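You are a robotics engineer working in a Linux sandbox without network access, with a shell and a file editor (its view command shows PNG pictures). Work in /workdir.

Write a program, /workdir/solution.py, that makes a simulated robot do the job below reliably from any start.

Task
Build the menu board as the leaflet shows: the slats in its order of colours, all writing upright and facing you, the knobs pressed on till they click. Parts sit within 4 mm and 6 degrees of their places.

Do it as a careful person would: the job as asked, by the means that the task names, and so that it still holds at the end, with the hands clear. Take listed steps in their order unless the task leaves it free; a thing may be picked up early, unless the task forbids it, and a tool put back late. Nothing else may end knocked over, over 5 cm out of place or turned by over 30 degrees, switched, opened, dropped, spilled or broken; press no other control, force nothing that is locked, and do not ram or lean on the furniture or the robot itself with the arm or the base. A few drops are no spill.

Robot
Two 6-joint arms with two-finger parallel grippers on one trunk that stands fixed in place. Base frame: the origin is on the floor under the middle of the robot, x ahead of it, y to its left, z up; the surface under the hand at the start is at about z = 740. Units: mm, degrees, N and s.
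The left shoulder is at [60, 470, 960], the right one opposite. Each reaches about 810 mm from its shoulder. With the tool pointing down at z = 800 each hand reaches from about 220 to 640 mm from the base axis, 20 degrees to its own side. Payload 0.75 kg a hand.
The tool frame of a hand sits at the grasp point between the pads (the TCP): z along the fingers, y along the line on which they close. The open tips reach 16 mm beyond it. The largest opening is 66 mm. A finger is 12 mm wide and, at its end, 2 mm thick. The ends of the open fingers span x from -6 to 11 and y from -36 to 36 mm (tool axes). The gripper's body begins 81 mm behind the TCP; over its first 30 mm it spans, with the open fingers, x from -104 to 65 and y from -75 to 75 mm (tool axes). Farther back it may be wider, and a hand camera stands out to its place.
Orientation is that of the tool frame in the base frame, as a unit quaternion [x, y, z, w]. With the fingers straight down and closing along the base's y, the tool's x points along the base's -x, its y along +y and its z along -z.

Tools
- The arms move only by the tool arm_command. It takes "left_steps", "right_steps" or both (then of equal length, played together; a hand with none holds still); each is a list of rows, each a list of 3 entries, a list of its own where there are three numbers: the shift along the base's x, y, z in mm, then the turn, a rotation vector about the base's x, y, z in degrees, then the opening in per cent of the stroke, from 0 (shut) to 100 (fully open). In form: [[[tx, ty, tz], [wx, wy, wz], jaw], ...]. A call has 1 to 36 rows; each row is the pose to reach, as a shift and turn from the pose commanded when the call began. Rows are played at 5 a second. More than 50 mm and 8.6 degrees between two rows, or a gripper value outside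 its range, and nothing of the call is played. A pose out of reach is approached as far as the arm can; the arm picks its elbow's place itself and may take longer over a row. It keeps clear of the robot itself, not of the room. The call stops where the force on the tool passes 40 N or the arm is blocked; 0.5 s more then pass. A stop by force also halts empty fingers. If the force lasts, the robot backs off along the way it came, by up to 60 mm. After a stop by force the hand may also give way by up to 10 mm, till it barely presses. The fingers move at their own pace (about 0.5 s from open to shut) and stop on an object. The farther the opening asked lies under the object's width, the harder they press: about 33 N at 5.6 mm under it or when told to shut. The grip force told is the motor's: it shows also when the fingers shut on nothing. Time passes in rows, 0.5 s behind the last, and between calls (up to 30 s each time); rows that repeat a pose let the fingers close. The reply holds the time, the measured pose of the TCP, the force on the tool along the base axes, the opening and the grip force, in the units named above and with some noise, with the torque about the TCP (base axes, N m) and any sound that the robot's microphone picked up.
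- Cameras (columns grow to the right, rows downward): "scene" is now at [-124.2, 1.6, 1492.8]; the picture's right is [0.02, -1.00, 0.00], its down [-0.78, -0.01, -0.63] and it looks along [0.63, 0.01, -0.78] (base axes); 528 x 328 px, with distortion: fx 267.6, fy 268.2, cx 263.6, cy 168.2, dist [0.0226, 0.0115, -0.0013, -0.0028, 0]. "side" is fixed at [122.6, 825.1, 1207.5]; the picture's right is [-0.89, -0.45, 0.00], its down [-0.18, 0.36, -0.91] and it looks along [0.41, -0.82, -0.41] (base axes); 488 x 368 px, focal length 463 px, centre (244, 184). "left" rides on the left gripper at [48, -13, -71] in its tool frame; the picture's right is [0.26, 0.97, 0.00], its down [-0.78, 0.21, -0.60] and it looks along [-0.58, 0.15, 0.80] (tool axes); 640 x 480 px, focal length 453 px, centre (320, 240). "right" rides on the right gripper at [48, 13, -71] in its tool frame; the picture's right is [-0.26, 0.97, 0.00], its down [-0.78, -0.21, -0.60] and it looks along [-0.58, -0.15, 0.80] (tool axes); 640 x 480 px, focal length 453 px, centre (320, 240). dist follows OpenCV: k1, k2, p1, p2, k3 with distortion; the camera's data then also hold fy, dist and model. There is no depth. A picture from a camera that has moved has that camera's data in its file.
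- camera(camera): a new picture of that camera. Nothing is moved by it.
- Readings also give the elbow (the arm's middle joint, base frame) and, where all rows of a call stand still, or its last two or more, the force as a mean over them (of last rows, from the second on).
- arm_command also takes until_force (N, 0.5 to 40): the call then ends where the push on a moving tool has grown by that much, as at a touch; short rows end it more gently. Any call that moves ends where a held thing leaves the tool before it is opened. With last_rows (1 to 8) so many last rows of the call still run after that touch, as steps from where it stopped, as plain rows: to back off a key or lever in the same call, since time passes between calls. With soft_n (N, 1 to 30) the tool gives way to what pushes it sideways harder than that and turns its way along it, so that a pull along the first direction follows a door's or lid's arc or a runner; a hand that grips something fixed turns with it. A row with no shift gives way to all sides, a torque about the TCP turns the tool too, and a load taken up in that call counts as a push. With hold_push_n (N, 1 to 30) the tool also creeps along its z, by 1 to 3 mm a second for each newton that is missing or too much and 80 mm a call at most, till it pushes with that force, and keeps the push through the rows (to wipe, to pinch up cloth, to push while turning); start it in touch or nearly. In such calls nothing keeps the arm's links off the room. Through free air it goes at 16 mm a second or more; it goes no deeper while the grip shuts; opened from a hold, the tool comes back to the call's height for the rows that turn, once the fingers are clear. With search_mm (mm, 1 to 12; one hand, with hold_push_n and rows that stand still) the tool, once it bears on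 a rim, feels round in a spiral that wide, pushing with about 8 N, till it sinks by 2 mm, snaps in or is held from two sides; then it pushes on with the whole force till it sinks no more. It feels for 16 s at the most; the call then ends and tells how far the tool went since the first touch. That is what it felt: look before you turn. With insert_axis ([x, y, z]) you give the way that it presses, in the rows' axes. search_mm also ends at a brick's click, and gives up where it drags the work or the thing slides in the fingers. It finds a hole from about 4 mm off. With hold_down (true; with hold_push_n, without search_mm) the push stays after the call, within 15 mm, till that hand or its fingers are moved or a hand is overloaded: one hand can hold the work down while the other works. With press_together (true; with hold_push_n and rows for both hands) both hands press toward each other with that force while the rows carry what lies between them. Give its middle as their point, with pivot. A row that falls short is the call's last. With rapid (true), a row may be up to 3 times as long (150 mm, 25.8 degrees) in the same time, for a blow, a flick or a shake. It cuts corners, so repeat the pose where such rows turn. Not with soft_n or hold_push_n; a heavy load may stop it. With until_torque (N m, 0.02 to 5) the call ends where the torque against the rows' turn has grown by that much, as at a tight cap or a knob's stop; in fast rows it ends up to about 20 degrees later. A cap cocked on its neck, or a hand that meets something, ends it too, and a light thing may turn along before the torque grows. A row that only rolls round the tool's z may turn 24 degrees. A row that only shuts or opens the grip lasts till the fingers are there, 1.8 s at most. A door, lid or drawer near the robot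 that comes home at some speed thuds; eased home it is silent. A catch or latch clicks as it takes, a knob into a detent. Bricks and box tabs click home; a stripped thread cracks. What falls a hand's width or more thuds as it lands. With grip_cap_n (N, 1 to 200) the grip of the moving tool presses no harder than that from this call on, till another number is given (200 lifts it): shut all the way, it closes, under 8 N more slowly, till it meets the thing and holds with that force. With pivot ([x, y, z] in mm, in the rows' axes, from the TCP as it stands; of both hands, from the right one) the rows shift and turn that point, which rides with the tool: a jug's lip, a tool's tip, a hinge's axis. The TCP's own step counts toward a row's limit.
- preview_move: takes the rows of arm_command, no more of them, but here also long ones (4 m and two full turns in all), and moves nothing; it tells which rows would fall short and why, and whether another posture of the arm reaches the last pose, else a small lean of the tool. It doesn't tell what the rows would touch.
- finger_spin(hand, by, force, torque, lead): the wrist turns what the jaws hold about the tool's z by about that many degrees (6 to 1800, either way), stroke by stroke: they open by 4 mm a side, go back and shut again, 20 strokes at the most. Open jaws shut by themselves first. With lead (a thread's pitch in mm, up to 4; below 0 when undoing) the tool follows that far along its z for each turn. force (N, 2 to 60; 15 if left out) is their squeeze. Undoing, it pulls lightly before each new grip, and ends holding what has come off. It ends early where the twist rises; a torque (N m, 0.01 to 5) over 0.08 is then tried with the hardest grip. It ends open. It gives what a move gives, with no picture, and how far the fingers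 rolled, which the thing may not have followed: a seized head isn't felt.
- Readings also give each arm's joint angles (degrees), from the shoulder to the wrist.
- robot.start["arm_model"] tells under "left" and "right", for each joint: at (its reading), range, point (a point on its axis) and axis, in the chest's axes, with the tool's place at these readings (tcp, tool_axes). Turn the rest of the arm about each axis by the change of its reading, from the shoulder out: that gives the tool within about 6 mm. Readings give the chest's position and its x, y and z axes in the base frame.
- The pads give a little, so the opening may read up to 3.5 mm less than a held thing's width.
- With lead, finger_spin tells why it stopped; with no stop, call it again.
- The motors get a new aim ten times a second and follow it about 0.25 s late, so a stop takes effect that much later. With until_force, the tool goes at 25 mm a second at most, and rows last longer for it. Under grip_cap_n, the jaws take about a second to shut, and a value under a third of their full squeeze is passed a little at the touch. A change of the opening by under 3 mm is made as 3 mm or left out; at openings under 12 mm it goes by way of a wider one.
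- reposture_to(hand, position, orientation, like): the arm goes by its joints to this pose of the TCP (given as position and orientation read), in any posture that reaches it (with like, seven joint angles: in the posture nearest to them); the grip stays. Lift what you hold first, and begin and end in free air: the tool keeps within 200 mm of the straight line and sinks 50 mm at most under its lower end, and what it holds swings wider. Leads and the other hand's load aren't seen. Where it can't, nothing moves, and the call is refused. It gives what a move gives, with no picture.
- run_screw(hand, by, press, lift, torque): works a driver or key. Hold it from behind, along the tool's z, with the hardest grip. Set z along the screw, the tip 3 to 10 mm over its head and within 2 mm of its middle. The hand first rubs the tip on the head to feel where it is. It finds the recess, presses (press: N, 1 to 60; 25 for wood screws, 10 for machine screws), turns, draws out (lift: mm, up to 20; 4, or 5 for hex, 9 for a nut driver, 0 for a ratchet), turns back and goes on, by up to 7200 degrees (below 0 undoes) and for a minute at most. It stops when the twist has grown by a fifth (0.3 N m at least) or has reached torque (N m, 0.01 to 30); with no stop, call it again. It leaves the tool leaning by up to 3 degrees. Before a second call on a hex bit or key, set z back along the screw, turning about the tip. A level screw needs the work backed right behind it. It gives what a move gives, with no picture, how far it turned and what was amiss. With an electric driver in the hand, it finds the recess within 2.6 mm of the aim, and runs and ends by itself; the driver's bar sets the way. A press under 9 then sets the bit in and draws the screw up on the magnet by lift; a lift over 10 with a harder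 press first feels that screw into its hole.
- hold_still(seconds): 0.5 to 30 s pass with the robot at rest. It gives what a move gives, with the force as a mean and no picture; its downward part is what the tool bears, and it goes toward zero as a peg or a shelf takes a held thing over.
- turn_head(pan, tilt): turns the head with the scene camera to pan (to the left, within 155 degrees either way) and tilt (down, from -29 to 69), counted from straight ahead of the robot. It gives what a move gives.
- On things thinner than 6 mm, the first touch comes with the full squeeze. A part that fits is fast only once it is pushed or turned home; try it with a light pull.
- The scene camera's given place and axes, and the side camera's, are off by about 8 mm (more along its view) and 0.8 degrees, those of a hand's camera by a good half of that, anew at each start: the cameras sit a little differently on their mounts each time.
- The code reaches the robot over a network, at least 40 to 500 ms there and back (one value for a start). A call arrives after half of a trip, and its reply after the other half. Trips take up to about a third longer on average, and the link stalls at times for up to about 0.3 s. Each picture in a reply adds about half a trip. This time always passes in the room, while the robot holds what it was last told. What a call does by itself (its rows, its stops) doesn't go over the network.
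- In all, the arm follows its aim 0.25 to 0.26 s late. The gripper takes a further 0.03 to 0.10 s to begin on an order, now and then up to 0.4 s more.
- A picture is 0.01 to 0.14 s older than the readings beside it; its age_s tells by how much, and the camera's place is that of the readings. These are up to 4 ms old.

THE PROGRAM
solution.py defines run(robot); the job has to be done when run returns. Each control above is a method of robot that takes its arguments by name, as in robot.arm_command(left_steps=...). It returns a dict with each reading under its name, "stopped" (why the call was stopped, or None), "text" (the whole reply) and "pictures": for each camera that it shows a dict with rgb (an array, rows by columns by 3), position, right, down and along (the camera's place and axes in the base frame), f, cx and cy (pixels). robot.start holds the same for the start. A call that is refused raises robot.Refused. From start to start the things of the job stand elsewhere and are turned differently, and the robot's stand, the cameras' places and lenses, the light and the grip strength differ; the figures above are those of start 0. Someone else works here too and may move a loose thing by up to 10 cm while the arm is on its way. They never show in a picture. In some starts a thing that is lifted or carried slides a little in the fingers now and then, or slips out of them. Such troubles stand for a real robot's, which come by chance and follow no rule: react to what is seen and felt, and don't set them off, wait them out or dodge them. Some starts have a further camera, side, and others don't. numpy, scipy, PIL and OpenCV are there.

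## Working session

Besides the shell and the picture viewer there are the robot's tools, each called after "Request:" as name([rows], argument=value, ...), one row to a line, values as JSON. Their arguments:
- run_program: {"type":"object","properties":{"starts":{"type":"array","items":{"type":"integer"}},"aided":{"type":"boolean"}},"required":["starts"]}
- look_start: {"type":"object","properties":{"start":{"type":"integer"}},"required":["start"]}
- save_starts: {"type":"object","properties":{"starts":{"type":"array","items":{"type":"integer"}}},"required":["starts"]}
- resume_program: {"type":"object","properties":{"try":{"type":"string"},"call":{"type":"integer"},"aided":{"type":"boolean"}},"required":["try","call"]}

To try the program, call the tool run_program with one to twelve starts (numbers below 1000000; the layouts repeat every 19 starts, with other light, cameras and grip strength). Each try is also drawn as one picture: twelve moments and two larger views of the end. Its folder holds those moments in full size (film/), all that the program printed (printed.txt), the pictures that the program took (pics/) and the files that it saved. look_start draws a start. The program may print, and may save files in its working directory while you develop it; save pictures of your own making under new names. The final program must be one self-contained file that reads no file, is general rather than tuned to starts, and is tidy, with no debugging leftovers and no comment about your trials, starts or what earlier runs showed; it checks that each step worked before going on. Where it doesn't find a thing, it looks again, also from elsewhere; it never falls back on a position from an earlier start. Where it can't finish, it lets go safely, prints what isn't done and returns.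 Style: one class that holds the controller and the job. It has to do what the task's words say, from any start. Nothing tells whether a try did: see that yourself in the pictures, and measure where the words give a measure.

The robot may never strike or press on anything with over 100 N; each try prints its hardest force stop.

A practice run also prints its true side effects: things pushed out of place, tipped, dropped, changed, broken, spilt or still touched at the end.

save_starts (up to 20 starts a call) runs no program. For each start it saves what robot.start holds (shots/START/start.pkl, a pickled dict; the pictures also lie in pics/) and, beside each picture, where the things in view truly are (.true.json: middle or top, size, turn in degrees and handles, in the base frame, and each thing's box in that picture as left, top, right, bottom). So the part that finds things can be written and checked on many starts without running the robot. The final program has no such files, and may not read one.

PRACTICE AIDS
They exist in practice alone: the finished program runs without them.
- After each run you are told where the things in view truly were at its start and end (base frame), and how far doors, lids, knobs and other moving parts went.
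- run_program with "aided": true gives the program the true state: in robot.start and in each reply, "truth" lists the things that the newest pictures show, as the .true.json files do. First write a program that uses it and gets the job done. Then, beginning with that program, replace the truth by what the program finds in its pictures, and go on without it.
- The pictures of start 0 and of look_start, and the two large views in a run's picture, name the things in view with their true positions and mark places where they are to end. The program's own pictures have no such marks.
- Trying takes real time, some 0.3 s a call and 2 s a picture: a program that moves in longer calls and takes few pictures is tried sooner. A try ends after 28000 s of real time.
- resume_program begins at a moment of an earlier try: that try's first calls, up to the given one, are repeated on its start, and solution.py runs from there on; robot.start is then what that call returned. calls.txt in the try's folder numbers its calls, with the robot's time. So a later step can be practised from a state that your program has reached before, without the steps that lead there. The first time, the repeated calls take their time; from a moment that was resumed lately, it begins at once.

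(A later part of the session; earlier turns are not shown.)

```bash
cd /workdir && ls && ls dev | head -100 && wc -l src/* solution.py && diff -r src dev/src_v3
```

```text
dev
pics
runs
shots
solution.py
src
start0
a.jpg
a.png
b.png
ba.py
base.py
build.py
c.png
cal0.pkl
cal3.pkl
cal6.pkl
e1.py
e10.py
e11.py
e12.py
e13.py
e14.py
e2.py
e3.py
e3lib.py
e4.py
e5.py
e6.py
e7.py
e8.py
e9.py
ed.py
f.sh
fing.pkl
g.sh
geo.py
harness.py
kin.py
mock.py
mount0.pkl
mount3.pkl
mount6.pkl
o0.txt
o3.txt
o6.txt
ov.py
pp.py
replay.py
res.sh
shapes.py
sheet.py
solution_v1.py
solution_v2.py
solution_v3.py
src_v3
t1.py
t10.py
t11.py
t12.py
t13.py
t14.py
t15.py
t16.py
t17.py
t18.py
t19.py
t2.py
t20.py
t21.py
t22.py
t23.py
t24.py
t25.py
t26.py
t27.py
t28.py
t3.py
t4.py
t40.py
t41.py
t42.py
t43.py
t44.py
t45.py
t46.py
t5.py
t50.py
t51.py
t52.py
t53.py
t54.py
t55.py
t56.py
t57.py
t6.py
t7.py
t8.py
t9.py
   574 src/a_geo.py
   216 src/b_est.py
   220 src/c_find.py
   213 src/d_move.py
   318 src/e_hand.py
   194 src/e_lost.py
   314 src/f_foot.py
     4 src/z_run.py
  2040 solution.py
  4093 total
diff -r src/d_move.py dev/src_v3/d_move.py
119d118
<         shown &= np.transpose([cast(point, cameras[:, :3, 3] - point, [(self.STAND, np.eye(4))])[0] > 1 for point in points])
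```

```bash
cd /workdir && cat src/e_lost.py
```

```text
    # ------------------------------------------------------------ fallen parts

    def lose(self, thing, seats):
        """From now on the part is looked for round where it is; it may also have dropped into one of the seats (base, place)."""
        self.attach(thing, None, self.where(thing), spread(0, 0))
        self.forget(thing)
        thing.fallen, thing.seats = thing is not self.rail, [seat for seat in seats if seat[0]]
        if not thing.fallen:
            self.lay_flat(thing)

    def miss(self, thing):
        """Fails the step because the thing isn't in its place. A part that is missed time and again is taken to have fallen."""
        thing.sure = (thing.parent or thing).sure = False
        if self.setbacks > 2 and thing in self.parts and thing is not self.rail:
            self.lose(thing, [(thing.parent, thing.pose)])
        raise Failed(f"the {thing.kind} isn't where it should be")

    def add_clues(self, view, thing):
        """Notes in a view which pixels speak for or against the part, and how far away the known things are there."""
        eye, paint, step = view.T[:3, 3], thing.solids[0].paint, 4 if view.hand else 2
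        pixels = grid(*(np.arange(0, size, step) + step / 2 for size in view.size))[:, None, :2]
        rays = cv2.undistortPoints((pixels - view.centre) / view.f, np.eye(3), None if view.dist is None else np.array(view.dist))[:, 0]
        rays, placed = np.c_[rays, np.ones(len(rays))] @ view.T[:3, :3].T, self.placed(self.things + view.fingers)
        depth, which = cast(eye, rays, placed)
        table = (eye[2] - TABLE) / np.maximum(-rays[:, 2], 0.05)
        points = eye + np.minimum(depth, table)[:, None] * rays
        silent = np.isin(np.array([body.paint for body, _ in placed] + [-1])[which], (paint, PLAIN)) | self.hidden_by_robot(view, points)
        view.depth, silent = (cv2.resize(np.float32(value).reshape(-1, view.size[1] // step).T, view.size, interpolation=cv2.INTER_NEAREST)
                              for value in (np.minimum(depth, 9999), silent))
        millimetre, like = view.f[0] / np.median(table[table < 2.5 * table.min()]), view.maps[paint]
        if paint == DARK:
            like = ramp(cv2.morphologyEx(like, cv2.MORPH_TOPHAT, np.ones((int(45 * millimetre),) * 2)), 0.5, 1.1) * (1 - view.maps[TINTED])
        elif paint != WOOD:
            like = cv2.morphologyEx(like, cv2.MORPH_CLOSE, np.ones((int(2 * millimetre) * 2 + 1,) * 2))
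        view.clues = (2 * like - 1) * (1 - cv2.dilate(silent, np.ones((step + 3,) * 2)))
        return view

    def stands_in(self, post, base, place):
        """Tells by its outline whether a post has dropped into a hole, as little of its colour shows against the wood there."""
        last = self.where(post)
        self.things.append(post)
        self.attach(post, base, place, spread((1, 1, 0.2), 1))
        post.fallen = not self.saw(self.view_of(apply(self.where(post), corners_of(post.solids)), 250, low=25), post)
        if post.fallen:
            self.attach(post, None, last, spread(0, 0))
            self.forget(post)
        return not post.fallen

    def find_fallen(self, thing):
        """Finds a part that has slipped out, however it lies, from more and more views round where it fell."""
        for hand in self.hands:
            self.park(hand)
            self.set_gap(hand, 66)
        if thing in self.posts and any(self.stands_in(thing, *seat) for seat in thing.seats):
            return
        last, views = self.where(thing), [self.add_clues(self.look(), thing)]
        reach = 150 if thing in self.knobs else 70
        weight = np.exp(-cdist(self.PATCHES[:, :2], [last[:2, 3]])[:, 0] / reach) * (self.PATCHES[:, 0] > self.front - 30)
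        near, points = cdist(self.PATCHES, self.PATCHES) < 120, None
        spots = np.vstack([self.SPOTS + (0, 0, height) for height in (5, 18, 35)] + [last[:3, 3] + self.random.normal(0, (30, 30, 70), (8000, 3))])
        spots = spots[(spots[:, 0] > self.front - 50) & (spots[:, 0] < 750) & (spots[:, 2] > TABLE)]
        for _ in range(14):
            chosen = near[(near @ weight).argmax()]
            aimed = points is not None
            view = self.view_of(points if aimed else self.PATCHES[chosen], 230 if aimed else 330, low=40 if aimed else 60)
            weight[self.shown(view, self.PATCHES)] *= 0.1
            weight[chosen] *= 0.7
            views.append(self.add_clues(view, thing))
            promise = sum(clue_at(view, spots) for view in views) - cdist(spots[:, :2], [last[:2, 3]])[:, 0] / (8 * reach)
            T, score = likeliest(thing.solids, views, spots[np.argsort(-promise)[:300]], self.random)
            backed = np.array([backing([view], T[None], *skin(thing.solids, 500))[0] for view in views[1:]])
            print("FALLEN", thing.kind, show(T), round(score, 2), backed)
            points = apply(T, corners_of(thing.solids)) if score > 0.03 and backed.min() > -0.03 else None
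            if aimed and points is not None and (backed > 0.05).sum() > 1:
                return self.adopt(thing, T, last)
        thing.fallen = thing not in self.knobs
        raise Failed(f"the {thing.kind} that slipped out can't be found")

    def adopt(self, thing, T, last):
        """Takes a fallen part to be at T, or in the seat that this fits; a slat is taken to point as it last did till it has been read."""
        self.things.append(thing)
        for base, place in thing.seats:
            place = place @ frame((inv(self.where(base) @ place) @ T)[0, 3] * X * (thing in self.slats and base is not self.foot))
            if misfit(thing.solids, T, self.where(base) @ place) < 6:
                thing.fallen = False
                return self.attach(thing, base, place, spread((2, 0.5, 2), 0.5))
        thing.read = thing not in self.slats
        self.attach(thing, None, max(T @ self.FLIPS[:1 if thing.read else 4], key=lambda T: 3 * T[:3, 0] @ last[:3, 0] + T[2, 2]), spread(0, 0))
        self.lay_flat(thing)

    FLIPS = np.array([np.eye(4), *(turn(axis, np.pi) for axis in (X, Y, Z))])

    def tell_attitude(self, post, view):
        """Turns the estimate of a fallen post end for end, or a quarter round, as its outline fits best; tells whether that is clear."""
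        def fit(flip):
            self.attach(post, None, self.where(post) @ frame(-8.6 * Z) @ flip @ frame(8.6 * Z), spread(0, 0))
            self.lay_flat(post)
            self.match(view, [post])
            good, count, _ = view.matched.get(post, (0, 0, False))
            return good / max(count, 50)
        flips, scores = [flip @ turn(Z, roll) for flip in self.FLIPS[:2] for roll in (0, np.pi / 2)], []
        for flip in flips:
            with self.in_thought():
                scores.append(fit(flip))
        print("READ post", np.array(scores))
        return fit(flips[np.argmax(scores)]) > max(0.8, sorted(scores)[-2] + 0.06)

    def face(self, view, slat, T):
        """How pale the front of a slat at T shows, millimetre by millimetre; nan where it doesn't show."""
        half = int(slat.solids[0].half[0]) - 3
        points = apply(T, [(x, -3.1, z) for z in range(-13, 14) for x in range(-half, half + 1)])
        away = points - view.T[:3, 3]
        shown = self.shown(view, points, 0.995, -10) & (away @ T[:3, 1] > 0.4 * np.linalg.norm(away, axis=1))
        pale = np.full(len(points), np.nan)
        colours = pixels_at(view, np.moveaxis(cv2.GaussianBlur(view.rgb, (0, 0), 1.2), 2, 0), points[shown]) + 4
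        pale[shown] = colours.min(0) / colours.max(0)
        return pale.reshape(27, -1)

    def view_of_fronts(self, slats, hands=None):
        points = np.vstack([apply(self.where(slat), np.linspace(-0.8, 0.8, 5)[:, None] * slat.solids[0].half * X - 4 * Y) for slat in slats])
        return self.view_of(points, 200, hands, low=20, facing=-self.where(slats[0])[:3, 1])

    def note_writing(self, slats):
        """Keeps a picture of each slat's writing, to tell its top from its bottom if it should fall."""
        faces = {slat: [] for slat in slats}
        for _ in range(3):
            unread = [slat for slat in slats if not any(np.isfinite(face).mean() > 0.6 for face in faces[slat])]
            view = unread and self.view_of_fronts(unread)
            for slat in unread:
                faces[slat].append(self.face(view, slat, self.where(slat)))
                slat.writing = max(faces[slat], key=lambda face: np.isfinite(face).sum())

    def read_slat(self, slat, view):
        """Turns the estimate of a slat so that its writing is as it was in the rack, or else hidden. Gives that turn; None if no face shows."""
        scores = np.array([likeness(slat.writing, self.face(view, slat, T)) for T in self.where(slat) @ self.FLIPS])
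        print("READ", slat.kind, scores)
        if np.isnan(scores).all():
            return None
        flip = self.FLIPS[np.nan_to_num(scores, nan=0.35).argmax()]
        self.turn_round(slat, flip)
        slat.read = slat.read or np.nanmax(scores) > 0.35
        return flip

    def right_way_up(self, plan):
        """Reads with the other hand a slat that was picked up face down and is now held over its place."""
        slat, other = plan.thing, self.other(plan.hand)
        for _ in range(3):
            flip = self.read_slat(slat, self.view_of_fronts([slat], [other]))
            if flip is not None:
                plan.home = plan.home[0], plan.home[1] @ flip
                return slat.read and np.trace(flip) > 3
        raise Failed(f"the {slat.kind} can't be read")

    def way_to_rake(self, thing):
        """A plan, or None, to draw a fallen part with a fingertip to where there is room to pick it up."""
        start, lengths = self.where(thing), np.arange(0, 161, 8)
        shifts = lengths[:, None, None] * (rot(np.outer(np.arange(0, 360, 15) * DEG, Z)) @ X)
        ends = start[:3, 3] + shifts
        room = self.room_round(thing, frame(shifts) @ start)
        free = (np.minimum.accumulate(room) > min(room[0, 0] - 1.5, 3)) & (ends[..., 0] > self.front + 25) & (np.abs(ends[..., 1]) < 480)
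        overhead = self.room_at((ends * (1, 1, 0) + (TABLE + 100) * Z).reshape(-1, 3), self.things, 35).reshape(room.shape)
        cost = np.where(free & (lengths[:, None] >= 24), lengths[:, None] / 10 - np.minimum(room, 35) - overhead / 3, np.inf).ravel()
        cost += self.random.uniform(0, 3 * self.shifted[thing], len(cost))
        shifts, above, plans = shifts.reshape(-1, 3), start[:3, 3] + 300 * Z, []
        tools = pokes(above - Z * cast(above, -Z[None], self.placed([thing]))[0])[0]
        while np.isfinite(cost).any():
            shift = shifts[cost.argmin()]
            cost[np.linalg.norm(shifts - shift, axis=1) < 25] = np.inf
            end = settled(thing.solids, frame(shift) @ start)
            shift, options = (end - start)[:3, 3], []
            for hand in self.hands:
                q = np.array([self.joints(hand, frame(p) @ tools) for p in (35 * Z, 0 * Z, shift * (0.5, 0.5, 0), shift + 2 * Z, shift + 40 * Z)])
                free = np.flatnonzero(slack(q).min(0) > 2 * DEG)
                room = self.clearance(hand, q[:, free].reshape(-1, 6), 0, [thing], alone=True).reshape(5, -1).min(0) if len(free) else free
                options += [(strain(q[:, i]).mean() + 50 * tools[i, 2, 2], hand, tools[i]) for i in free[room > 4]]
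            if options:
                _, hand, tool = min(options, key=lambda option: option[0])
                plans.append(Record(thing=thing, hand=hand, tool=inv(start) @ tool, shift=shift))
                with self.in_thought():
                    self.attach(thing, None, end, spread(0, 0))
                    if self.way_to_move(thing, None, end[None], 0, 4):
                        return plans[-1]
        return plans[0] if plans else None

    def rake(self, plan):
        """Draws a fallen part along under the lightly pressing fingertips; it is then looked for anew."""
        hand, thing = plan.hand, plan.thing
        self.touch(hand, thing, plan.tool)
        shifts = np.vstack([np.linspace(0 * Z, -5 * Z, 3), np.linspace(0 * Z, plan.shift, int(np.linalg.norm(plan.shift) / 6) + 2) - 5 * Z])
        self.follow(hand, self.joints(hand, frame(shifts) @ self.where(thing) @ plan.tool), learn=False)
        self.attach(thing, None, frame(plan.shift) @ self.where(thing), spread(0, 0))
        self.rise(hand, 45)
        self.lose(thing, [])
```

```bash
cd /workdir && cat src/e_hand.py
```

```text
    # ------------------------------------------------------------ handling

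    def look(self, hand=None):
        return self.study(self.picture(hand))

    def park(self, hand):
        if np.abs(hand.q - PARKED).max() > 6 * DEG:
            self.travel(hand, PARKED)

    def way_to_move(self, thing, base, places, entry, spare):
        """The best plan, or None, to take the thing to one of the `places` on `base`, which it enters from `entry` mm above,
        with `spare` mm of room and as many degrees left to the joints."""
        start, slat = self.where(thing), thing in self.slats
        flat = bool(start[2, 2] < 0.7)
        pads, price, width = holds(thing.kind, flat)
        goals, grips, opening = self.where(base) @ places, pads @ frame(np.negative(PADS)), width + (12 if thing.fallen else 18)
        least = 3 if base else 9  # the room needed at the goal; on the table it is judged that much higher up
        heights = np.linspace(entry + (55 if slat else 30), 0, 24 if slat else 4) + (0 if base else least)
        needed = heights > entry - (18 if flat else 32) if slat else heights >= 0
        backs = np.outer((0, 12) if base and slat and flat else (0,), Y)  # from a slat held by its edges, the hand backs off level
        limits = np.repeat(-0.2 * DEG * backs[:, 1], len(heights))
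        options, most = [], 0 if thing in self.posts or thing.fallen else 16 if slat and self.setbacks else 8
        for hand in self.hands:
            over = self.joints(hand, (frame(np.outer(heights[needed][[0, -1]], Z))[:, None, None] @ goals[:, None] @ grips).reshape(-1, 4, 4))
            over = over.reshape(2, len(goals), -1, 6)
            for skew in range(-most, most + 1, 4):
                takes = start @ pads @ turn(X, skew * DEG) @ frame(np.negative(PADS))
                q = np.array([self.joints(hand, frame(lift * Z) @ takes) for lift in (5 * thing.fallen, HOVER[thing.kind])])
                cost = (strain(q).sum(0) + strain(over).sum(0)) / 4 + 3 * abs(skew) + 25 * (2 + grips[:, 2, 2] + takes[:, 2, 2]) + price
                cost += 100 * takes[:, 2, 1] ** 2 + 8 * self.grudge(hand, thing, inv(start) @ takes) ** 2 + self.random.uniform(0, 4 * self.setbacks, len(grips))
                fit = (np.minimum(slack(q).min(0), slack(over).min(0)) > spare * DEG) & (takes[:, 2, 2] < -0.3) & (np.abs(takes[:, 2, 1]) < 0.55)
                fit &= price < (35 if base and slat else np.inf)  # held far from its middle, a slat tips when it is let go
                options += [(cost[k, i], hand, k, i, takes[i], q[:, i]) for k, i in np.argwhere(fit)]
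        best, at_goal, at_start = None, {}, {}
        for cost, hand, k, i, take, q in sorted(options, key=lambda option: option[0])[:600]:
            if best and cost > best.cost:
                break
            if q.tobytes() not in at_start:
                at_start[q.tobytes()] = self.clearance(hand, q, opening, laden=False, alone=True).min()
            room_at_start = at_start[q.tobytes()]
            if room_at_start > spare and (hand, k, i) not in at_goal:
                column = frame(np.outer(heights, Z)) @ goals[k] @ frame(-np.sign(grips[i, 1, 2]) * backs)[:, None] @ grips[i]
                column = self.joints(hand, column.reshape(-1, 4, 4))
                room = self.clearance(hand, column, width + 9, [thing], laden=False, alone=True)
                at_goal[hand, k, i] = np.minimum.accumulate(np.where(slack(column) > limits, room, 0).reshape(len(backs), -1).min(0))
            if room_at_start > spare and at_goal[hand, k, i][needed][-1] > least:
                low = heights[at_goal[hand, k, i] > least][-1]
                cost += 0.5 * low + 1.5 * max(7 - room_at_start, 0)
                if not best or cost < best.cost:
                    best = Record(cost=cost, thing=thing, hand=hand, base=base, place=places[k], grip=grips[i], take=inv(start) @ take,
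                                  width=width, opening=opening, entry=entry, top=heights[0], low=low, flat=flat)
        return best

    def spot(self, view, thing):
        """Matches a thing, and what it stands in, near where it was. Where it shows next to no outline itself, the things that it is
        together with stand in for it. From so near one hole looks like the next, so a wider search waits for a view from farther off."""
        root = thing.parent or thing
        for shift, angle in ((1.5, 0.7), (8, 4)):
            self.loosen(root, spread((shift, shift, 0), (0, 0, angle)), level(self.where(root)))
            if shift > 2 and not self.setbacks:
                break
            plain = self.study(view).matched.get(thing, (0, 0))[1] > 25
            if root not in view.slid and any(self.saw(view, member) for member in ([thing] if plain else self.group(root))):
                return
        self.miss(thing)

    def grudge(self, hand, thing, grips):
        """How often the hand has failed to take the thing in about each of these ways."""
        return sum((np.abs(grips - grip) < (0.15, 0.15, 0.15, 15)).all((-1, -2)) for grip in self.tried[hand, thing])

    def close_on(self, hand, thing, grip, width, opening):
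        """Brings the open hand down on the thing, looking on the way, and shuts it."""
        self.tried[hand, thing].append(grip)
        self.set_gap(hand, opening)
        hover = HOVER[thing.kind]
        self.travel(hand, self.joints(hand, (frame(hover * Z) @ self.where(thing) @ grip)[None])[0], 15)
        self.loosen(thing, spread((1, 0.5, 0), (0, 0, 0.4)))
        for height in (hover - 28, 11):
            view = self.picture(hand)
            if height == 11 or len(self.expected_edges(view, self.group(thing.parent or thing), self.x).owner) > 25:  # a leaning hand sees it late
                self.spot(view, thing)
            self.glide(hand, frame(height * Z) @ self.where(thing) @ grip)
        self.glide(hand, self.where(thing) @ grip, learn=thing is not self.foot)
        self.set_gap(hand, 0)
        if not self.grips(hand, width):
            raise Failed(f"the fingers missed the {thing.kind}")
        self.tried[hand, thing].pop()

    @staticmethod
    def grips(hand, width):
        return -3.5 < hand.gap - width < 2.5

    def take(self, plan):
        """Closes the hand on the thing and lifts it."""
        hand, thing = plan.hand, plan.thing
        self.close_on(hand, thing, plan.take, plan.width, plan.opening)
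        tool, rack = self.where(hand.tool), thing.parent
        plan.home = rack, inv(self.where(rack)) @ self.where(thing)
        self.attach(thing, hand.tool, self.squared(inv(tool) @ self.where(thing), plan.grip), spread(0.2, 0.2))
        self.loosen(thing, spread((1, 0.2, 1), (0.2, 1, 0.3)), tool @ frame(PADS))
        if rack:
            self.loosen(rack, spread((2.5, 2.5, 0), (0, 0, 1.2)))
        hand.load, hand.plan, self.heard = thing, plan, ""
        self.rise(hand, 45)
        self.check_load(hand)

    @staticmethod
    def squared(pose, grip):
        """The pose in the hand that a thing at `pose` takes once the flat pads have centred it."""
        error = frame(np.negative(PADS)) @ pose @ grip @ frame(PADS)
        return frame(PADS) @ frame(error[:3, 3] * (1, 0, 1), rot(rotvec(error[:3, :3]) * Y)) @ frame(np.negative(PADS)) @ inv(grip)

    def check_load(self, hand):
        """Feels that the thing is still held, and looks how it sits in the fingers now. A long slide must fit clearly better than none.
        Gives the view of the hand that looks on, if there is one, else the hand's own."""
        def good_after(slide, pivot):
            self.loosen_load(hand, slide, pivot)
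            return self.study(view).matched.get(thing, (0,))[0]
        thing, views = hand.load, []
        for eye in hand.plan.eyes:
            view = self.picture(eye)
            views.append(view)
            if not self.grips(hand, hand.plan.width):
                raise Failed(f"the {thing.kind} has slipped out")
            unmoved = good_after(0.4, 0.7)
            for slide, pivot in ((3, 4), (13 if thing.kind == "post" else 7, 10)):
                if not self.saw(view, thing):
                    before = self.x.copy(), self.P.copy(), dict(view.matched)
                    if good_after(slide, pivot) < (1.3 if eye is hand else 1.05) * unmoved + 4 or not self.saw(view, thing):
                        self.x, self.P, view.matched = before
        return views[0]

    def loosen_load(self, hand, slide, pivot):
        """Allows that the load has slid and turned between the pads."""
        self.loosen(hand.load, spread((slide, 0.05, slide), (0.05, pivot, 0.05)), self.where(hand.tool) @ frame(PADS))

    def watch(self, hand):
        """Checks the load with the other hand looking on from the front, as a hand's own camera doesn't see all of a part and its seat."""
        plan, other = hand.plan, self.other(hand)
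        for attempt in range(3):
            if attempt or other not in plan.eyes:
                points = apply(self.where(plan.thing), corners_of(plan.thing.solids))
                self.loosen_load(hand, 5 if plan.thing in self.posts else 2, 1)
                view = self.view_of(np.vstack([points, points[::2] - 25 * Z]), 200, [other], 35, 20, -0.4 * self.where(plan.base)[:3, 1])
                plan.eyes = [other, hand] if view.hand else [hand]
            if not self.refutes(self.check_load(hand), plan.thing):
                return

    def over(self, plan, height):
        """The tool's frame that brings its load so high over its place."""
        return frame(height * Z) @ self.where(plan.base) @ plan.place @ inv(self.where(plan.thing)) @ self.where(plan.hand.tool)

    def feel_way(self, hand, goal, entry, aside):
        """Sinks the load in small steps, kept over its seat; tells whether it went past the rim."""
        thing, bottom = hand.load, frame(BOTTOM[hand.load.kind] * Z)
        rim = (goal @ bottom)[:3, 3] + (*aside, entry)
        ordered = (self.where(thing) @ bottom)[2, 3] - rim[2]
        for _ in range(16):
            T = self.where(thing) @ bottom
            error = T[:3, 3] - rim
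            if error[2] < -3.5 or (ordered < -6 and error[2] < -2.2):
                return True
            if ordered < -7:
                break
            step = 0.6 if 1 < error[2] < 4.5 and np.hypot(*error[:2]) > 0.7 else 2.2
            yaw = 0.0 if thing.kind == "knob" else wrap(heading(goal) - heading(T))
            self.inch(hand, T[:3, 3], (*(-0.65 * error[:2]), -step), 0.6 * yaw)
            ordered = min(ordered, max(error[2], 0) + 2) - step if error[2] > 1.5 else ordered - step
        return False

    def seat(self, plan):
        """Lowers the load into its place, trying a little aside where it meets the rim."""
        hand, thing, base = plan.hand, plan.thing, plan.base
        long = thing.kind in ("dish", "rail") and base is self.foot  # with one end on a post, such a part just turns in the fingers
        if thing in self.slats:
            self.glide(hand, self.over(plan, plan.entry + 43))
        for attempt in range(7):
            self.glide(hand, self.over(plan, plan.entry + 16))
            if long or plan.flat or attempt or self.setbacks:
                self.watch(hand)
            else:
                self.check_load(hand)
            self.glide(hand, self.over(plan, plan.entry + 8))
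            aside = self.where(base)[:2, :2] @ (0.7 * np.sqrt(attempt) * np.array([1.3 * np.cos(2.6 * attempt), 0.8 * np.sin(2.6 * attempt)]))
            if self.feel_way(hand, self.where(base) @ plan.place, plan.entry, aside):
                if long:
                    self.glide(hand, self.over(plan, plan.entry - 10), step=3, learn=False)
                view = self.check_load(hand)
                T = inv(self.where(base) @ plan.place) @ self.where(thing)
                doubtful = long and view.hand is not hand and self.refutes(view, thing)
                if T[2, 2] > np.cos(2.5 * DEG) and T[2, 3] < plan.entry - 1.5 and not doubtful:
                    self.park(self.other(hand))
                    self.glide(hand, self.over(plan, plan.low or -3), step=5, learn=False)
                    return
            self.rise(hand, 32 if long else 22)
            self.check_load(hand)
        base.sure = False
        raise Failed(f"the {thing.kind} doesn't go in")

    def lay_flat(self, thing):
        """The thing is now taken to rest on the table where it is; a fallen one may lean on something."""
        now = self.where(thing)
        T = settled(thing.solids, now)
        leaning = thing.fallen and misfit(thing.solids, now, T) > 3.5 and self.room_round(thing, T[None])[0] < 1
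        self.attach(thing, None, now if leaning else T, spread(2, 4) if leaning else spread(0, 1.5 * (thing.fallen and thing in self.knobs)))
        self.loosen(thing, spread((3, 3, 0.1), (0.05, 0.05, 2)), level(T))

    def sight(self, thing, hand, limit=np.inf):
        """Looks at a thing from where the hand is, then from elsewhere; tells whether it is within `limit` mm of where it was left."""
        for attempt in range(3):
            view = self.view_of(apply(self.where(thing), corners_of(thing.solids)), 200, low=25) if attempt else self.look(hand)
            x, y, z = self.x[thing.slot][:3]
            if self.saw(view, thing) and max(abs(x), abs(y), z) < limit:
                return
        self.miss(thing)

    def carry(self, plan):
        """Takes a part to its place, which is on the foot, in a rack or on the table."""
        hand, thing, base, plan.eyes = plan.hand, plan.thing, plan.base, [plan.hand]
        self.park(self.other(hand))
        if not hand.load:
            self.take(plan)
        self.travel(hand, self.joints(hand, self.over(plan, plan.top)[None])[0], 15)
        view = self.check_load(hand)
        if base:
            shown = [self.saw(view, member) for member in self.group(base) if view.matched.get(member, (0, 0))[1] > 25]
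            if shown and not any(shown):
                self.spot(view, base)
            if not thing.read and not self.right_way_up(plan):
                return self.put_back(hand)
            self.seat(plan)
        else:
            for height in (10, -2):
                self.glide(hand, self.over(plan, height), step=5, learn=height > 0)
        edgewise = base and plan.flat and thing in self.slats  # it would seesaw on the lower finger, or be drawn out of a groove by it
        self.set_gap(hand, plan.width + (2.5 if edgewise else 9))
        hand.load = None
        if base:
            self.attach(thing, base, plan.place, spread((0.6, 0.5, 3), (0.3, 0.7, 1.5 if thing.kind == "post" else 0.2)))
        else:
            self.lay_flat(thing)
        if edgewise:
            self.rise(hand, 12, -np.sign(plan.grip[1, 2]) * self.where(thing)[:3, 1])
        self.rise(hand, plan.top - plan.low)
        if base is not self.foot:
            thing.sure = not thing.fallen
            self.sight(thing, hand)

    def rise(self, hand, height, up=Z):
        """Draws the hand straight away, as far as the arm reaches."""
        frames = frame(np.outer(np.linspace(0, height, int(height / 12) + 2)[1:], up)) @ self.where(hand.tool)
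        path = self.joints(hand, frames)
        path = path[np.minimum.accumulate(slack(path)) > -3 * DEG]
        if len(path):
            self.follow(hand, path, learn=False)

    def check_fit(self, thing):
        """Sees that a part which has been let go on the foot sits in its place."""
        self.sight(thing, min(self.hands, key=lambda hand: apart(self.where(hand.tool), self.where(thing))[0]), 3)
        self.attach(thing, self.foot, thing.pose, spread((0.5, 0.4, 0.2), (0.15, 0.15, 1.5 if thing.kind == "post" else 0.2)))
        self.fitted.append(thing)

    def put_back(self, hand):
        """Returns the load to where it came from."""
        plan = hand.plan
        plan.base, plan.place = plan.home
        plan.entry = 0 if not plan.base else 20 if plan.thing in self.posts else 10
        plan.top, plan.low = plan.entry + 55, 0
        self.carry(plan)

    def set_down(self, hand):
        """Lowers the load onto whatever is under it, and lets go."""
        path = self.joints(hand, frame(np.outer(np.arange(0, -400, -4), Z)) @ self.where(hand.tool))
        path = path[np.minimum.accumulate(np.minimum(self.clearance(hand, path), slack(path))) > 0]
        if len(path):
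            self.follow(hand, path[(len(path) - 1) % 4::4])
        self.set_gap(hand, hand.gap + 10)
        self.attach(hand.load, None, self.where(hand.load), spread(0, 0))
        hand.load = None
        self.rise(hand, 60)

    def touch(self, hand, thing, tool):
        """Brings the shut fingertips down to just over a thing, with the tool at `tool` in the thing's frame."""
        self.park(self.other(hand))
        self.set_gap(hand, 0)
        self.travel(hand, self.joints(hand, (frame(35 * Z) @ self.where(thing) @ tool)[None])[0], 15)
        self.look(hand)
        for height in (10, 1):
            self.glide(hand, frame(height * Z) @ self.where(thing) @ tool, step=5, learn=height > 5)

    def press(self, knob):
        """Pushes on a knob with shut fingertips, harder step by step, and tells whether it clicked."""
        (tools, corner), options = pokes(12.6 * Z), []
        for hand in self.hands:
            q = np.array([self.joints(hand, frame(height * Z) @ self.where(knob) @ tools) for height in (-10, 40)])
            free = (slack(q).min(0) > 2 * DEG) & (self.clearance(hand, q[1], 0, alone=True) > 15)
            cost = strain(q).mean(0) + 150 * (1 + tools[:, 2, 2]) + self.random.uniform(0, 4 * self.setbacks, len(tools))
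            options += [(cost[i], hand, tools[i], corner[i]) for i in np.flatnonzero(free)]
        if not options:
            raise Failed("no hand can press the knob")
        _, hand, tool, tip = min(options, key=lambda option: option[0])
        self.touch(hand, knob, tool)
        touch, commands = self.where(hand.tool), []
        while not self.heard and len(commands) < 16 and np.linalg.norm(self.reading[hand.name + "_ft_force"]) < 37:
            now = self.where(hand.tool)
            error = (apply(now, [tip]) - apply(touch, [tip]))[0]
            commands.append(hand.command)
            about = frame(apply(hand.command, [tip])[0])
            righted = about @ frame(R=rot(0.6 * rotvec(touch[:3, :3] @ now[:3, :3].T))) @ inv(about) @ hand.command
            self.send(hand, [frame((-0.8 * error[0], -0.8 * error[1], -4)) @ righted] * 3)
            print("   press", len(commands), error, self.reading[hand.name + "_ft_force"], self.heard)
        self.send(hand, commands[::-1])
        self.rise(hand, 40)
        if not self.heard and self.setbacks < 3:
            raise Failed("a knob didn't click")
        return bool(self.heard)
```

```bash
cd /workdir && cat src/f_foot.py
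```

```text
    # ------------------------------------------------------------ the foot

    FLOOR = grid(range(0, 1000, 5), range(-700, 700, 5), TABLE + 10)
    FOOTPRINTS = {"foot": grid(range(-150, 151, 20), range(-45, 46, 18), 0), "rail": grid(range(-140, 141, 20), (-14, 14), 0)}

    @staticmethod
    def least(room, points):
        """The least value of a map over FLOOR under each stack of points."""
        cells = ((points[..., :2] - (0, -700)) / 5).round().astype(int).clip(0, (199, 279))
        return room.reshape(200, 280)[cells[..., 0], cells[..., 1]].min(-1)

    def drags(self):
        """Yields ways to drag the foot to where it faces the robot, cheapest first, as lists of steps."""
        T, small, footprint = self.where(self.foot), [self.rail, *self.knobs], self.FOOTPRINTS["foot"]
        fixed = np.minimum(self.room_at(self.FLOOR, [thing for thing in self.things if thing not in (self.foot, *small)]), self.FLOOR[:, 0] - 180)
        maps = [fixed] + [self.room_at(self.FLOOR, [thing]) for thing in small]
        margins = [min(14, self.least(room, apply(T, footprint)) - 1) for room in maps]
        pinches = [Record(hand=hand, end=end, skew=skew, cost=9 + 2 * (pads[2, 2] > -0.999) + 3 * skew,
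                          grip=frame((140.35 * end, 0, 6.5 - skew / 8)) @ turn(Y, end * skew * DEG) @ pads @ frame(np.negative(TIPS)))
                   for hand in self.hands for end in (-1, 1) for skew in (0, 13) for pads in fan(0 * Z, (90, -90), (-8, 0, 8))]
        for pinch in pinches:
            pinch.cost += 3 * int(self.grudge(pinch.hand, self.foot, pinch.grip)) ** 2
        waves, seen = collections.defaultdict(dict), set()

        def queue(cost, before, pose, pinch):
            key = (pose[0] // 20, pose[1] // 20, round(pose[2] / (2.5 * DEG)) % 144, pinch)
            if key not in seen:
                waves[cost].setdefault(key, Record(pose=pose, pinch=pinch, before=before, swept=before.swept if before else (), paid=False))
        queue(0, None, footing(T), None)
        while waves:
            cost = min(waves)
            wave = collections.defaultdict(list)
            for key, step in waves.pop(cost).items():
                if key not in seen:
                    wave[step.pinch].append((key, step))
            for key, step in wave.pop("site", ()):
                seen.add(key)
                way = [step.before]
                while way[0].before:
                    way.insert(0, way[0].before)
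                yield way
            for key, step in wave.pop(None, ()):
                seen.add(key)
                x, y, yaw = step.pose
                if abs(wrap(yaw + np.pi / 2)) < 3.5 * DEG and x > self.front + 10:
                    queue(cost + 1 + int(((x - 385) / (14 if x > 385 else 22)) ** 2 + (y / 20) ** 2), step, step.pose, "site")
                for pinch in pinches:
                    if not (pinch.skew and step.before):  # a skewed pinch only serves to get at a foot that lies far off
                        queue(cost + pinch.cost, step, step.pose, pinch)
            for pinch, members in wave.items():
                seen.update(key for key, _ in members)
                poses, before = (np.array(values) for values in zip(*((step.pose, step.before.pose) for _, step in members)))
                frames = on_table(*poses.T, 15)
                points = np.concatenate([apply(frames, footprint), apply(on_table(*(poses + before).T / 2, 15), footprint)], 1)
                blocked = np.array([self.least(room, points) < margin for room, margin in zip(maps, margins)])
                q = self.joints(pinch.hand, frames @ pinch.grip)
                leap = np.abs(q - self.joints(pinch.hand, on_table(*before.T, 15) @ pinch.grip)).max(1)
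                free = np.flatnonzero(~blocked[0] & (slack(q) > 5 * DEG) & (leap < 1) & (poses[:, 0] > self.front))
                for i in free[self.clearance(pinch.hand, q[free], 27, [self.foot, *small], alone=True) > 9] if len(free) else ():
                    step = members[i][1]
                    hit = tuple(thing for thing, touched in zip(small, blocked[1:, i]) if touched and thing not in step.swept)
                    step.swept, then, yaw = step.swept + hit, cost + 1 + 12 * len(hit), step.pose[2]
                    spins = [round(yaw / (15 * DEG) + way) * 15 * DEG - yaw for way in (-0.6, 0.6)]
                    for drive, spin in ((-25, 0), (25, 0), (0, spins[0]), (0, spins[1])):
                        queue(then, step, wheeled(step.pose, pinch.end, drive, spin), pinch)
                    queue(then, step, step.pose, None)

    def track_foot(self, hand, held):
        """Looks where the pinched foot has got to."""
        self.attach(self.foot, None, on_table(*footing(self.where(hand.tool) @ inv(held)), 15), spread(0, 0))
        self.loosen(self.foot, spread((2, 2, 0.5), (0.3, 0.3, 3)), self.where(self.foot) @ frame(held[:3, 3]))
        if not self.saw(self.look(hand), self.foot) or hand.gap < 14:
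            self.foot.sure = False
            raise Failed("the foot doesn't follow the hand")

    def drag(self, way):
        """Pinches the wall between the foot's end and its hole, and goes along the way as far as this pinch does."""
        pinch = way[1].pinch
        hand, poses = pinch.hand, [step.pose for step in itertools.takewhile(lambda step: step.pinch, way[2:])]
        self.park(self.other(hand))
        self.close_on(hand, self.foot, pinch.grip, 19.3 + pinch.skew / 6, 27)
        held = inv(self.where(self.foot)) @ self.where(hand.tool)

        def go(poses):
            tools = np.concatenate([self.where(hand.tool)[None], on_table(*np.transpose(poses), 15) @ held])
            self.follow(hand, self.joints(hand, np.vstack([between(a, b, np.arange(1, 7) / 6) for a, b in zip(tools, tools[1:])])), learn=False)
            self.track_foot(hand, held)
            print("   drag", np.array(poses[-1]) / (1, 1, DEG), show(self.where(self.foot)), self.reading[hand.name + "_ft_force"])
        for first in range(0, len(poses), 4):
            go(poses[first:first + 4])
        aim = poses[-1]
        for _ in range(3):
            miss = wrap(poses[-1][2] - heading(self.where(self.foot)))
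            if 1.4 * DEG < abs(miss) < 12 * DEG:
                aim = wheeled(aim, pinch.end, 0, miss)
                go([aim])
        self.glide(hand, self.where(self.foot) @ held, learn=False)
        self.set_gap(hand, 27)
        self.rise(hand, 50)
        self.lay_flat(self.foot)
        self.sight(self.foot, hand)

    # ------------------------------------------------------------ the job

    def steps(self):
        """For each part in the leaflet's order: the things that will do, and the frames on the foot that they may take."""
        steps = [(self.posts, frame((x, 0, 88)) @ turn(Z, (0, np.pi))) for x in HOLES]
        for (level, paint), (kind, x) in itertools.product(enumerate(self.order), (("dish", -39.5), ("price", 84.5))):
            steps.append(([slat for slat in self.slats if (slat.kind, slat.paint) == (kind, paint)], frame([(x, 0, 31 + 32 * level)])))
        return steps + [([self.rail], frame([(0, 0, 157)]))] + [(self.knobs, frame((x, 0, 183)) @ turn(Z, np.arange(8) * np.pi / 4)) for x in HOLES]

    def way_to_fit(self, things, places, spare=3.5):
        """The best plan, or None, to fit one of these things."""
        entry = RIM[things[0].kind] - BOTTOM[things[0].kind] - places[0, 2, 3]
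        plans = (self.way_to_move(thing, self.foot, places, entry, spare) for thing in things if thing.parent is not self.foot)
        return min(filter(None, plans), key=lambda plan: plan.cost, default=None)

    @contextlib.contextmanager
    def in_thought(self):
        """What is rearranged within this is put back afterwards."""
        x, P, places = self.x.copy(), self.P.copy(), [(thing, thing.parent, thing.pose) for thing in self.things]
        try:
            yield
        finally:
            self.x, self.P = x, P
            for thing, parent, pose in places:
                thing.parent, thing.pose = parent, pose

    def rehearse(self, site, only=None):
        """The parts that couldn't be fitted with the foot at `site`; with `only`, no other part is tried."""
        stuck = []
        with self.in_thought():
            self.attach(self.foot, None, on_table(*site, 15), spread(0, 0))
            for things, places in self.steps()[len(self.fitted):]:
                if only in things:
                    return [] if self.way_to_fit([only], places) else [only]
                plan = None if only else self.way_to_fit(things, places)
                thing = plan.thing if plan else next(thing for thing in things if thing.parent is not self.foot)
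                stuck += [] if plan else [thing]
                self.attach(thing, self.foot, places[0], spread(0, 0))
        return stuck

    def room_for(self, thing):
        """A map over FLOOR of the room that the other things and the table's edges leave."""
        x, y = self.FLOOR.T[:2]
        return np.minimum(self.room_at(self.FLOOR, [other for other in self.things if other is not thing]), np.minimum(x - self.front, 520 - np.abs(y)) + 18)

    def way_to_clear(self, thing, poses):
        """A plan, or None, to lay a part off the foot's way through `poses`, on a spot from which it can be fitted later."""
        room, rest = self.room_for(thing), settled(thing.solids, frame(R=self.where(thing)[:3, :3]))
        long = thing not in self.knobs or rest[2, 2] < 0.5
        with self.in_thought():
            for pose in poses:
                self.attach(self.foot, None, on_table(*pose, 15), spread(0, 0))
                room = np.minimum(room, self.room_at(self.FLOOR, [self.foot]) - 10)
        spots = np.array(list(itertools.product(range(230, 620, 15), range(-510, 511, 15), np.arange(0, 360, 15 if long else 360) * DEG)))
        frames = on_table(*spots.T, -TABLE) @ rest
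        room = self.least(room, apply(frames, thing_balls(thing.solids, 30)[:, :3]))
        reach = cdist(spots[:, :2], [hand.shoulder[:2, 3] for hand in self.hands]).min(1)
        far = np.linalg.norm(spots[:, :2] - self.where(thing)[:2, 3], axis=1)
        cost = np.where(room > 16, np.abs(reach - 400) / 8 + far / 30 - np.minimum(room, 45), np.inf)
        for _ in range(60):
            k = cost.argmin()
            if np.isinf(cost[k]):
                break
            cost[(np.linalg.norm(spots[:, :2] - spots[k, :2], axis=1) < 40) & (np.abs(wrap(spots[:, 2] - spots[k, 2])) < 20 * DEG)] = np.inf
            plan = self.way_to_move(thing, None, frames[k] @ turn(Z, np.arange(1 if long else 8) * np.pi / 4), 0, 2)
            with self.in_thought():
                self.attach(thing, None, frames[k], spread(0, 0))
                if plan and not self.rehearse(poses[-1], thing):
                    return plan
        return None

    def way_to_fetch(self):
        """A plan, or None, to slide the rail to where it is easier to reach, with any pinch that gets at it."""
        start, shifts, plans = self.where(self.rail), grid(range(-100, 101, 10), range(-100, 101, 10), 0), []
        grips = np.vstack([fan((x, 0, 4 + abs(skew) / 6), (0, 180), range(-50, 51, 10)) @ turn(X, skew * DEG) @ frame(np.negative(PADS))
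                           for x in range(-120, 121, 40) for skew in range(-28, 29, 4)])
        room = self.least(self.room_for(self.rail), apply(start, self.FOOTPRINTS["rail"]) + np.linspace(0, shifts, 8)[:, :, None])
        shifts = shifts[room.min(0) > min(room[0, 0] - 1, 22)]
        for hand in self.hands:
            awkward = np.abs(cdist(start[:2, 3] + np.vstack([shifts, 0 * Z])[:, :2], [hand.shoulder[:2, 3]])[:, 0] - 400)
            if awkward.min() < awkward[-1] - 20:
                shift = shifts[awkward.argmin()]
                q = np.array([self.joints(hand, frame(p) @ start @ grips) for p in (55 * Z, 0 * Z, shift / 2, shift, shift + 50 * Z)])
                cost = strain(q).mean(0) + 50 * (1 + grips[:, 2, 2]) + 150 * np.abs(grips[:, 2, 1]) + 8 * self.grudge(hand, self.rail, grips) ** 2
                plans += [Record(cost=cost[i] + awkward.min(), hand=hand, grip=grips[i], shift=shift)
                          for i in sorted(np.flatnonzero(slack(q).min(0) > 2 * DEG), key=cost.__getitem__)[:80]
                          if self.clearance(hand, q[:, i], 44, [self.rail], alone=True).min() > 2]
        return min(plans, key=lambda plan: plan.cost, default=None)

    def fetch(self, plan):
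        """Slides the rail along the table."""
        hand = plan.hand
        self.park(self.other(hand))
        self.close_on(hand, self.rail, plan.grip, 29.5, 44)
        self.glide(hand, frame(plan.shift) @ self.where(self.rail) @ plan.grip, learn=False)
        self.attach(self.rail, None, self.where(hand.tool) @ inv(plan.grip), spread(0, 0))
        self.set_gap(hand, 44)
        self.rise(hand, 50)
        self.lay_flat(self.rail)
        self.sight(self.rail, hand)

    def make_way(self, things, poses):
        """An action with its plan, or None, that gets one of these parts off the foot's way through `poses`, or within reach."""
        for thing in things:
            if thing.parent is None and self.shifted[thing] < 6:
                move = self.carry, self.way_to_move(thing, None, self.where(thing)[None], 0, 2) and self.way_to_clear(thing, poses)
                if not move[1] and thing is self.rail:
                    move = self.fetch, self.way_to_fetch()
                if not move[1] and thing.fallen and self.where(thing)[2, 3] < TABLE + 60:
                    move = self.rake, self.way_to_rake(thing)
                if move[1]:
                    self.shifted[thing] += 1
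                    return move
        return None

    def prospects(self):
        """Yields ways for the foot, each with the parts to be shifted first; at last also ways that leave some part out of reach."""
        rest = []
        for way in itertools.islice(self.drags(), 25):
            stuck = self.rehearse(way[-1].pose)
            print("  way", len(way), np.array(way[-1].pose) / (1, 1, DEG), "strokes", sum(not s.pinch for s in way) - 1, [t.kind for t in way[-1].swept], [t.kind for t in stuck])
            rest.append((len(stuck), way))
            if all(thing.parent is None for thing in stuck):
                yield way, stuck or way[-1].swept
        for _, way in sorted(rest, key=lambda entry: entry[0]):
            yield way, way[-1].swept

    def next_move(self):
        """What brings the foot nearer to a site where the board can be built: an action with its plan, or None once it is there."""
        for way, in_way in self.prospects():
            if not in_way:
                return (self.drag, way) if len(way) > 1 else None
            move = self.make_way(in_way, [step.pose for step in way])
            if move:
                return move
        raise Failed("no site for the foot")

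    def begin_next(self):
        """Moves the foot, or what is in its way, till it faces the robot; after that, fits the next part."""
        self.review()
        move = None if self.fitted else self.next_move()
        if not move:
            things, places = self.steps()[len(self.fitted)]
            plan = self.way_to_fit(things, places, 1)
            move = (self.carry, plan) if plan else self.make_way(things, [footing(self.where(self.foot))])
            if not move:
                raise Failed(f"no way to fit the {things[0].kind}")
        move[0](move[1])

    def advance(self):
        """Does the next thing that the job needs."""
        laden = next((hand for hand in self.hands if hand.load), None)
        unchecked = next((thing for thing in self.group(self.foot)[1:] if thing not in self.fitted), None)
        knob = next((thing for thing in self.fitted if thing in self.knobs and thing not in self.pressed), None)
        if self.front is None:
            self.survey()
        elif laden and self.setbacks % 3 == 0:
            return self.put_back(laden)
        elif laden:
            self.carry(laden.plan)
        elif unchecked:
            self.check_fit(unchecked)
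        elif knob:
            self.pressed[knob] = bool(self.heard) or self.press(knob)
        else:
            self.begin_next()
        self.setbacks = 0

    def back_off(self, hand):
        """Gets a hand up and away after a failed step, and notes a part that it has lost."""
        thing, plan = hand.load, hand.plan
        if thing and not self.grips(hand, plan.width):
            hand.load = None
            self.lose(thing, [plan.home, (plan.base, plan.place)])
        if not hand.load and hand.jaw == 0 and hand.gap > 3:
            self.set_gap(hand, hand.gap + 8)
        if self.clearance(hand, hand.q[None], alone=True)[0] < 25:
            self.rise(hand, 40)
        self.take_command(hand)

    def recover(self):
        """Gets the hands clear after a failed step, and looks at everything anew."""
        for step in (self.back_off, self.park):
            for hand in self.hands:
                step(hand)
        self.review()

    def attempt(self, step, *arguments):
        """Runs a step, and tells whether it worked."""
        try:
            step(*arguments)
        except (Failed, ValueError, LookupError, self.robot.Refused) as trouble:
            print("Trouble:", trouble)
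            self.setbacks += 1
            return False
        return True

    def build(self):
        """Works through the job, leaves the hands empty and clear, and says how far it got."""
        worked = True
        for _ in range(85):
            if len(self.pressed) < len(HOLES) and self.setbacks < 8:
                worked = (worked or self.attempt(self.recover)) and self.attempt(self.advance)
        for hand in self.hands:
            if hand.load and not self.attempt(self.put_back, hand) and hand.load:
                self.attempt(self.set_down, hand)
            if not self.attempt(self.park, hand) and self.attempt(self.back_off, hand):
                self.attempt(self.park, hand)
        missing = collections.Counter(part.kind for part in self.parts if part not in self.fitted)
        undone = [f"{count} x {kind} not fitted" for kind, count in missing.items()] + ["a knob has not clicked"] * list(self.pressed.values()).count(False)
        print("Not done: " + "; ".join(undone) if undone else "The menu board is built.")
```

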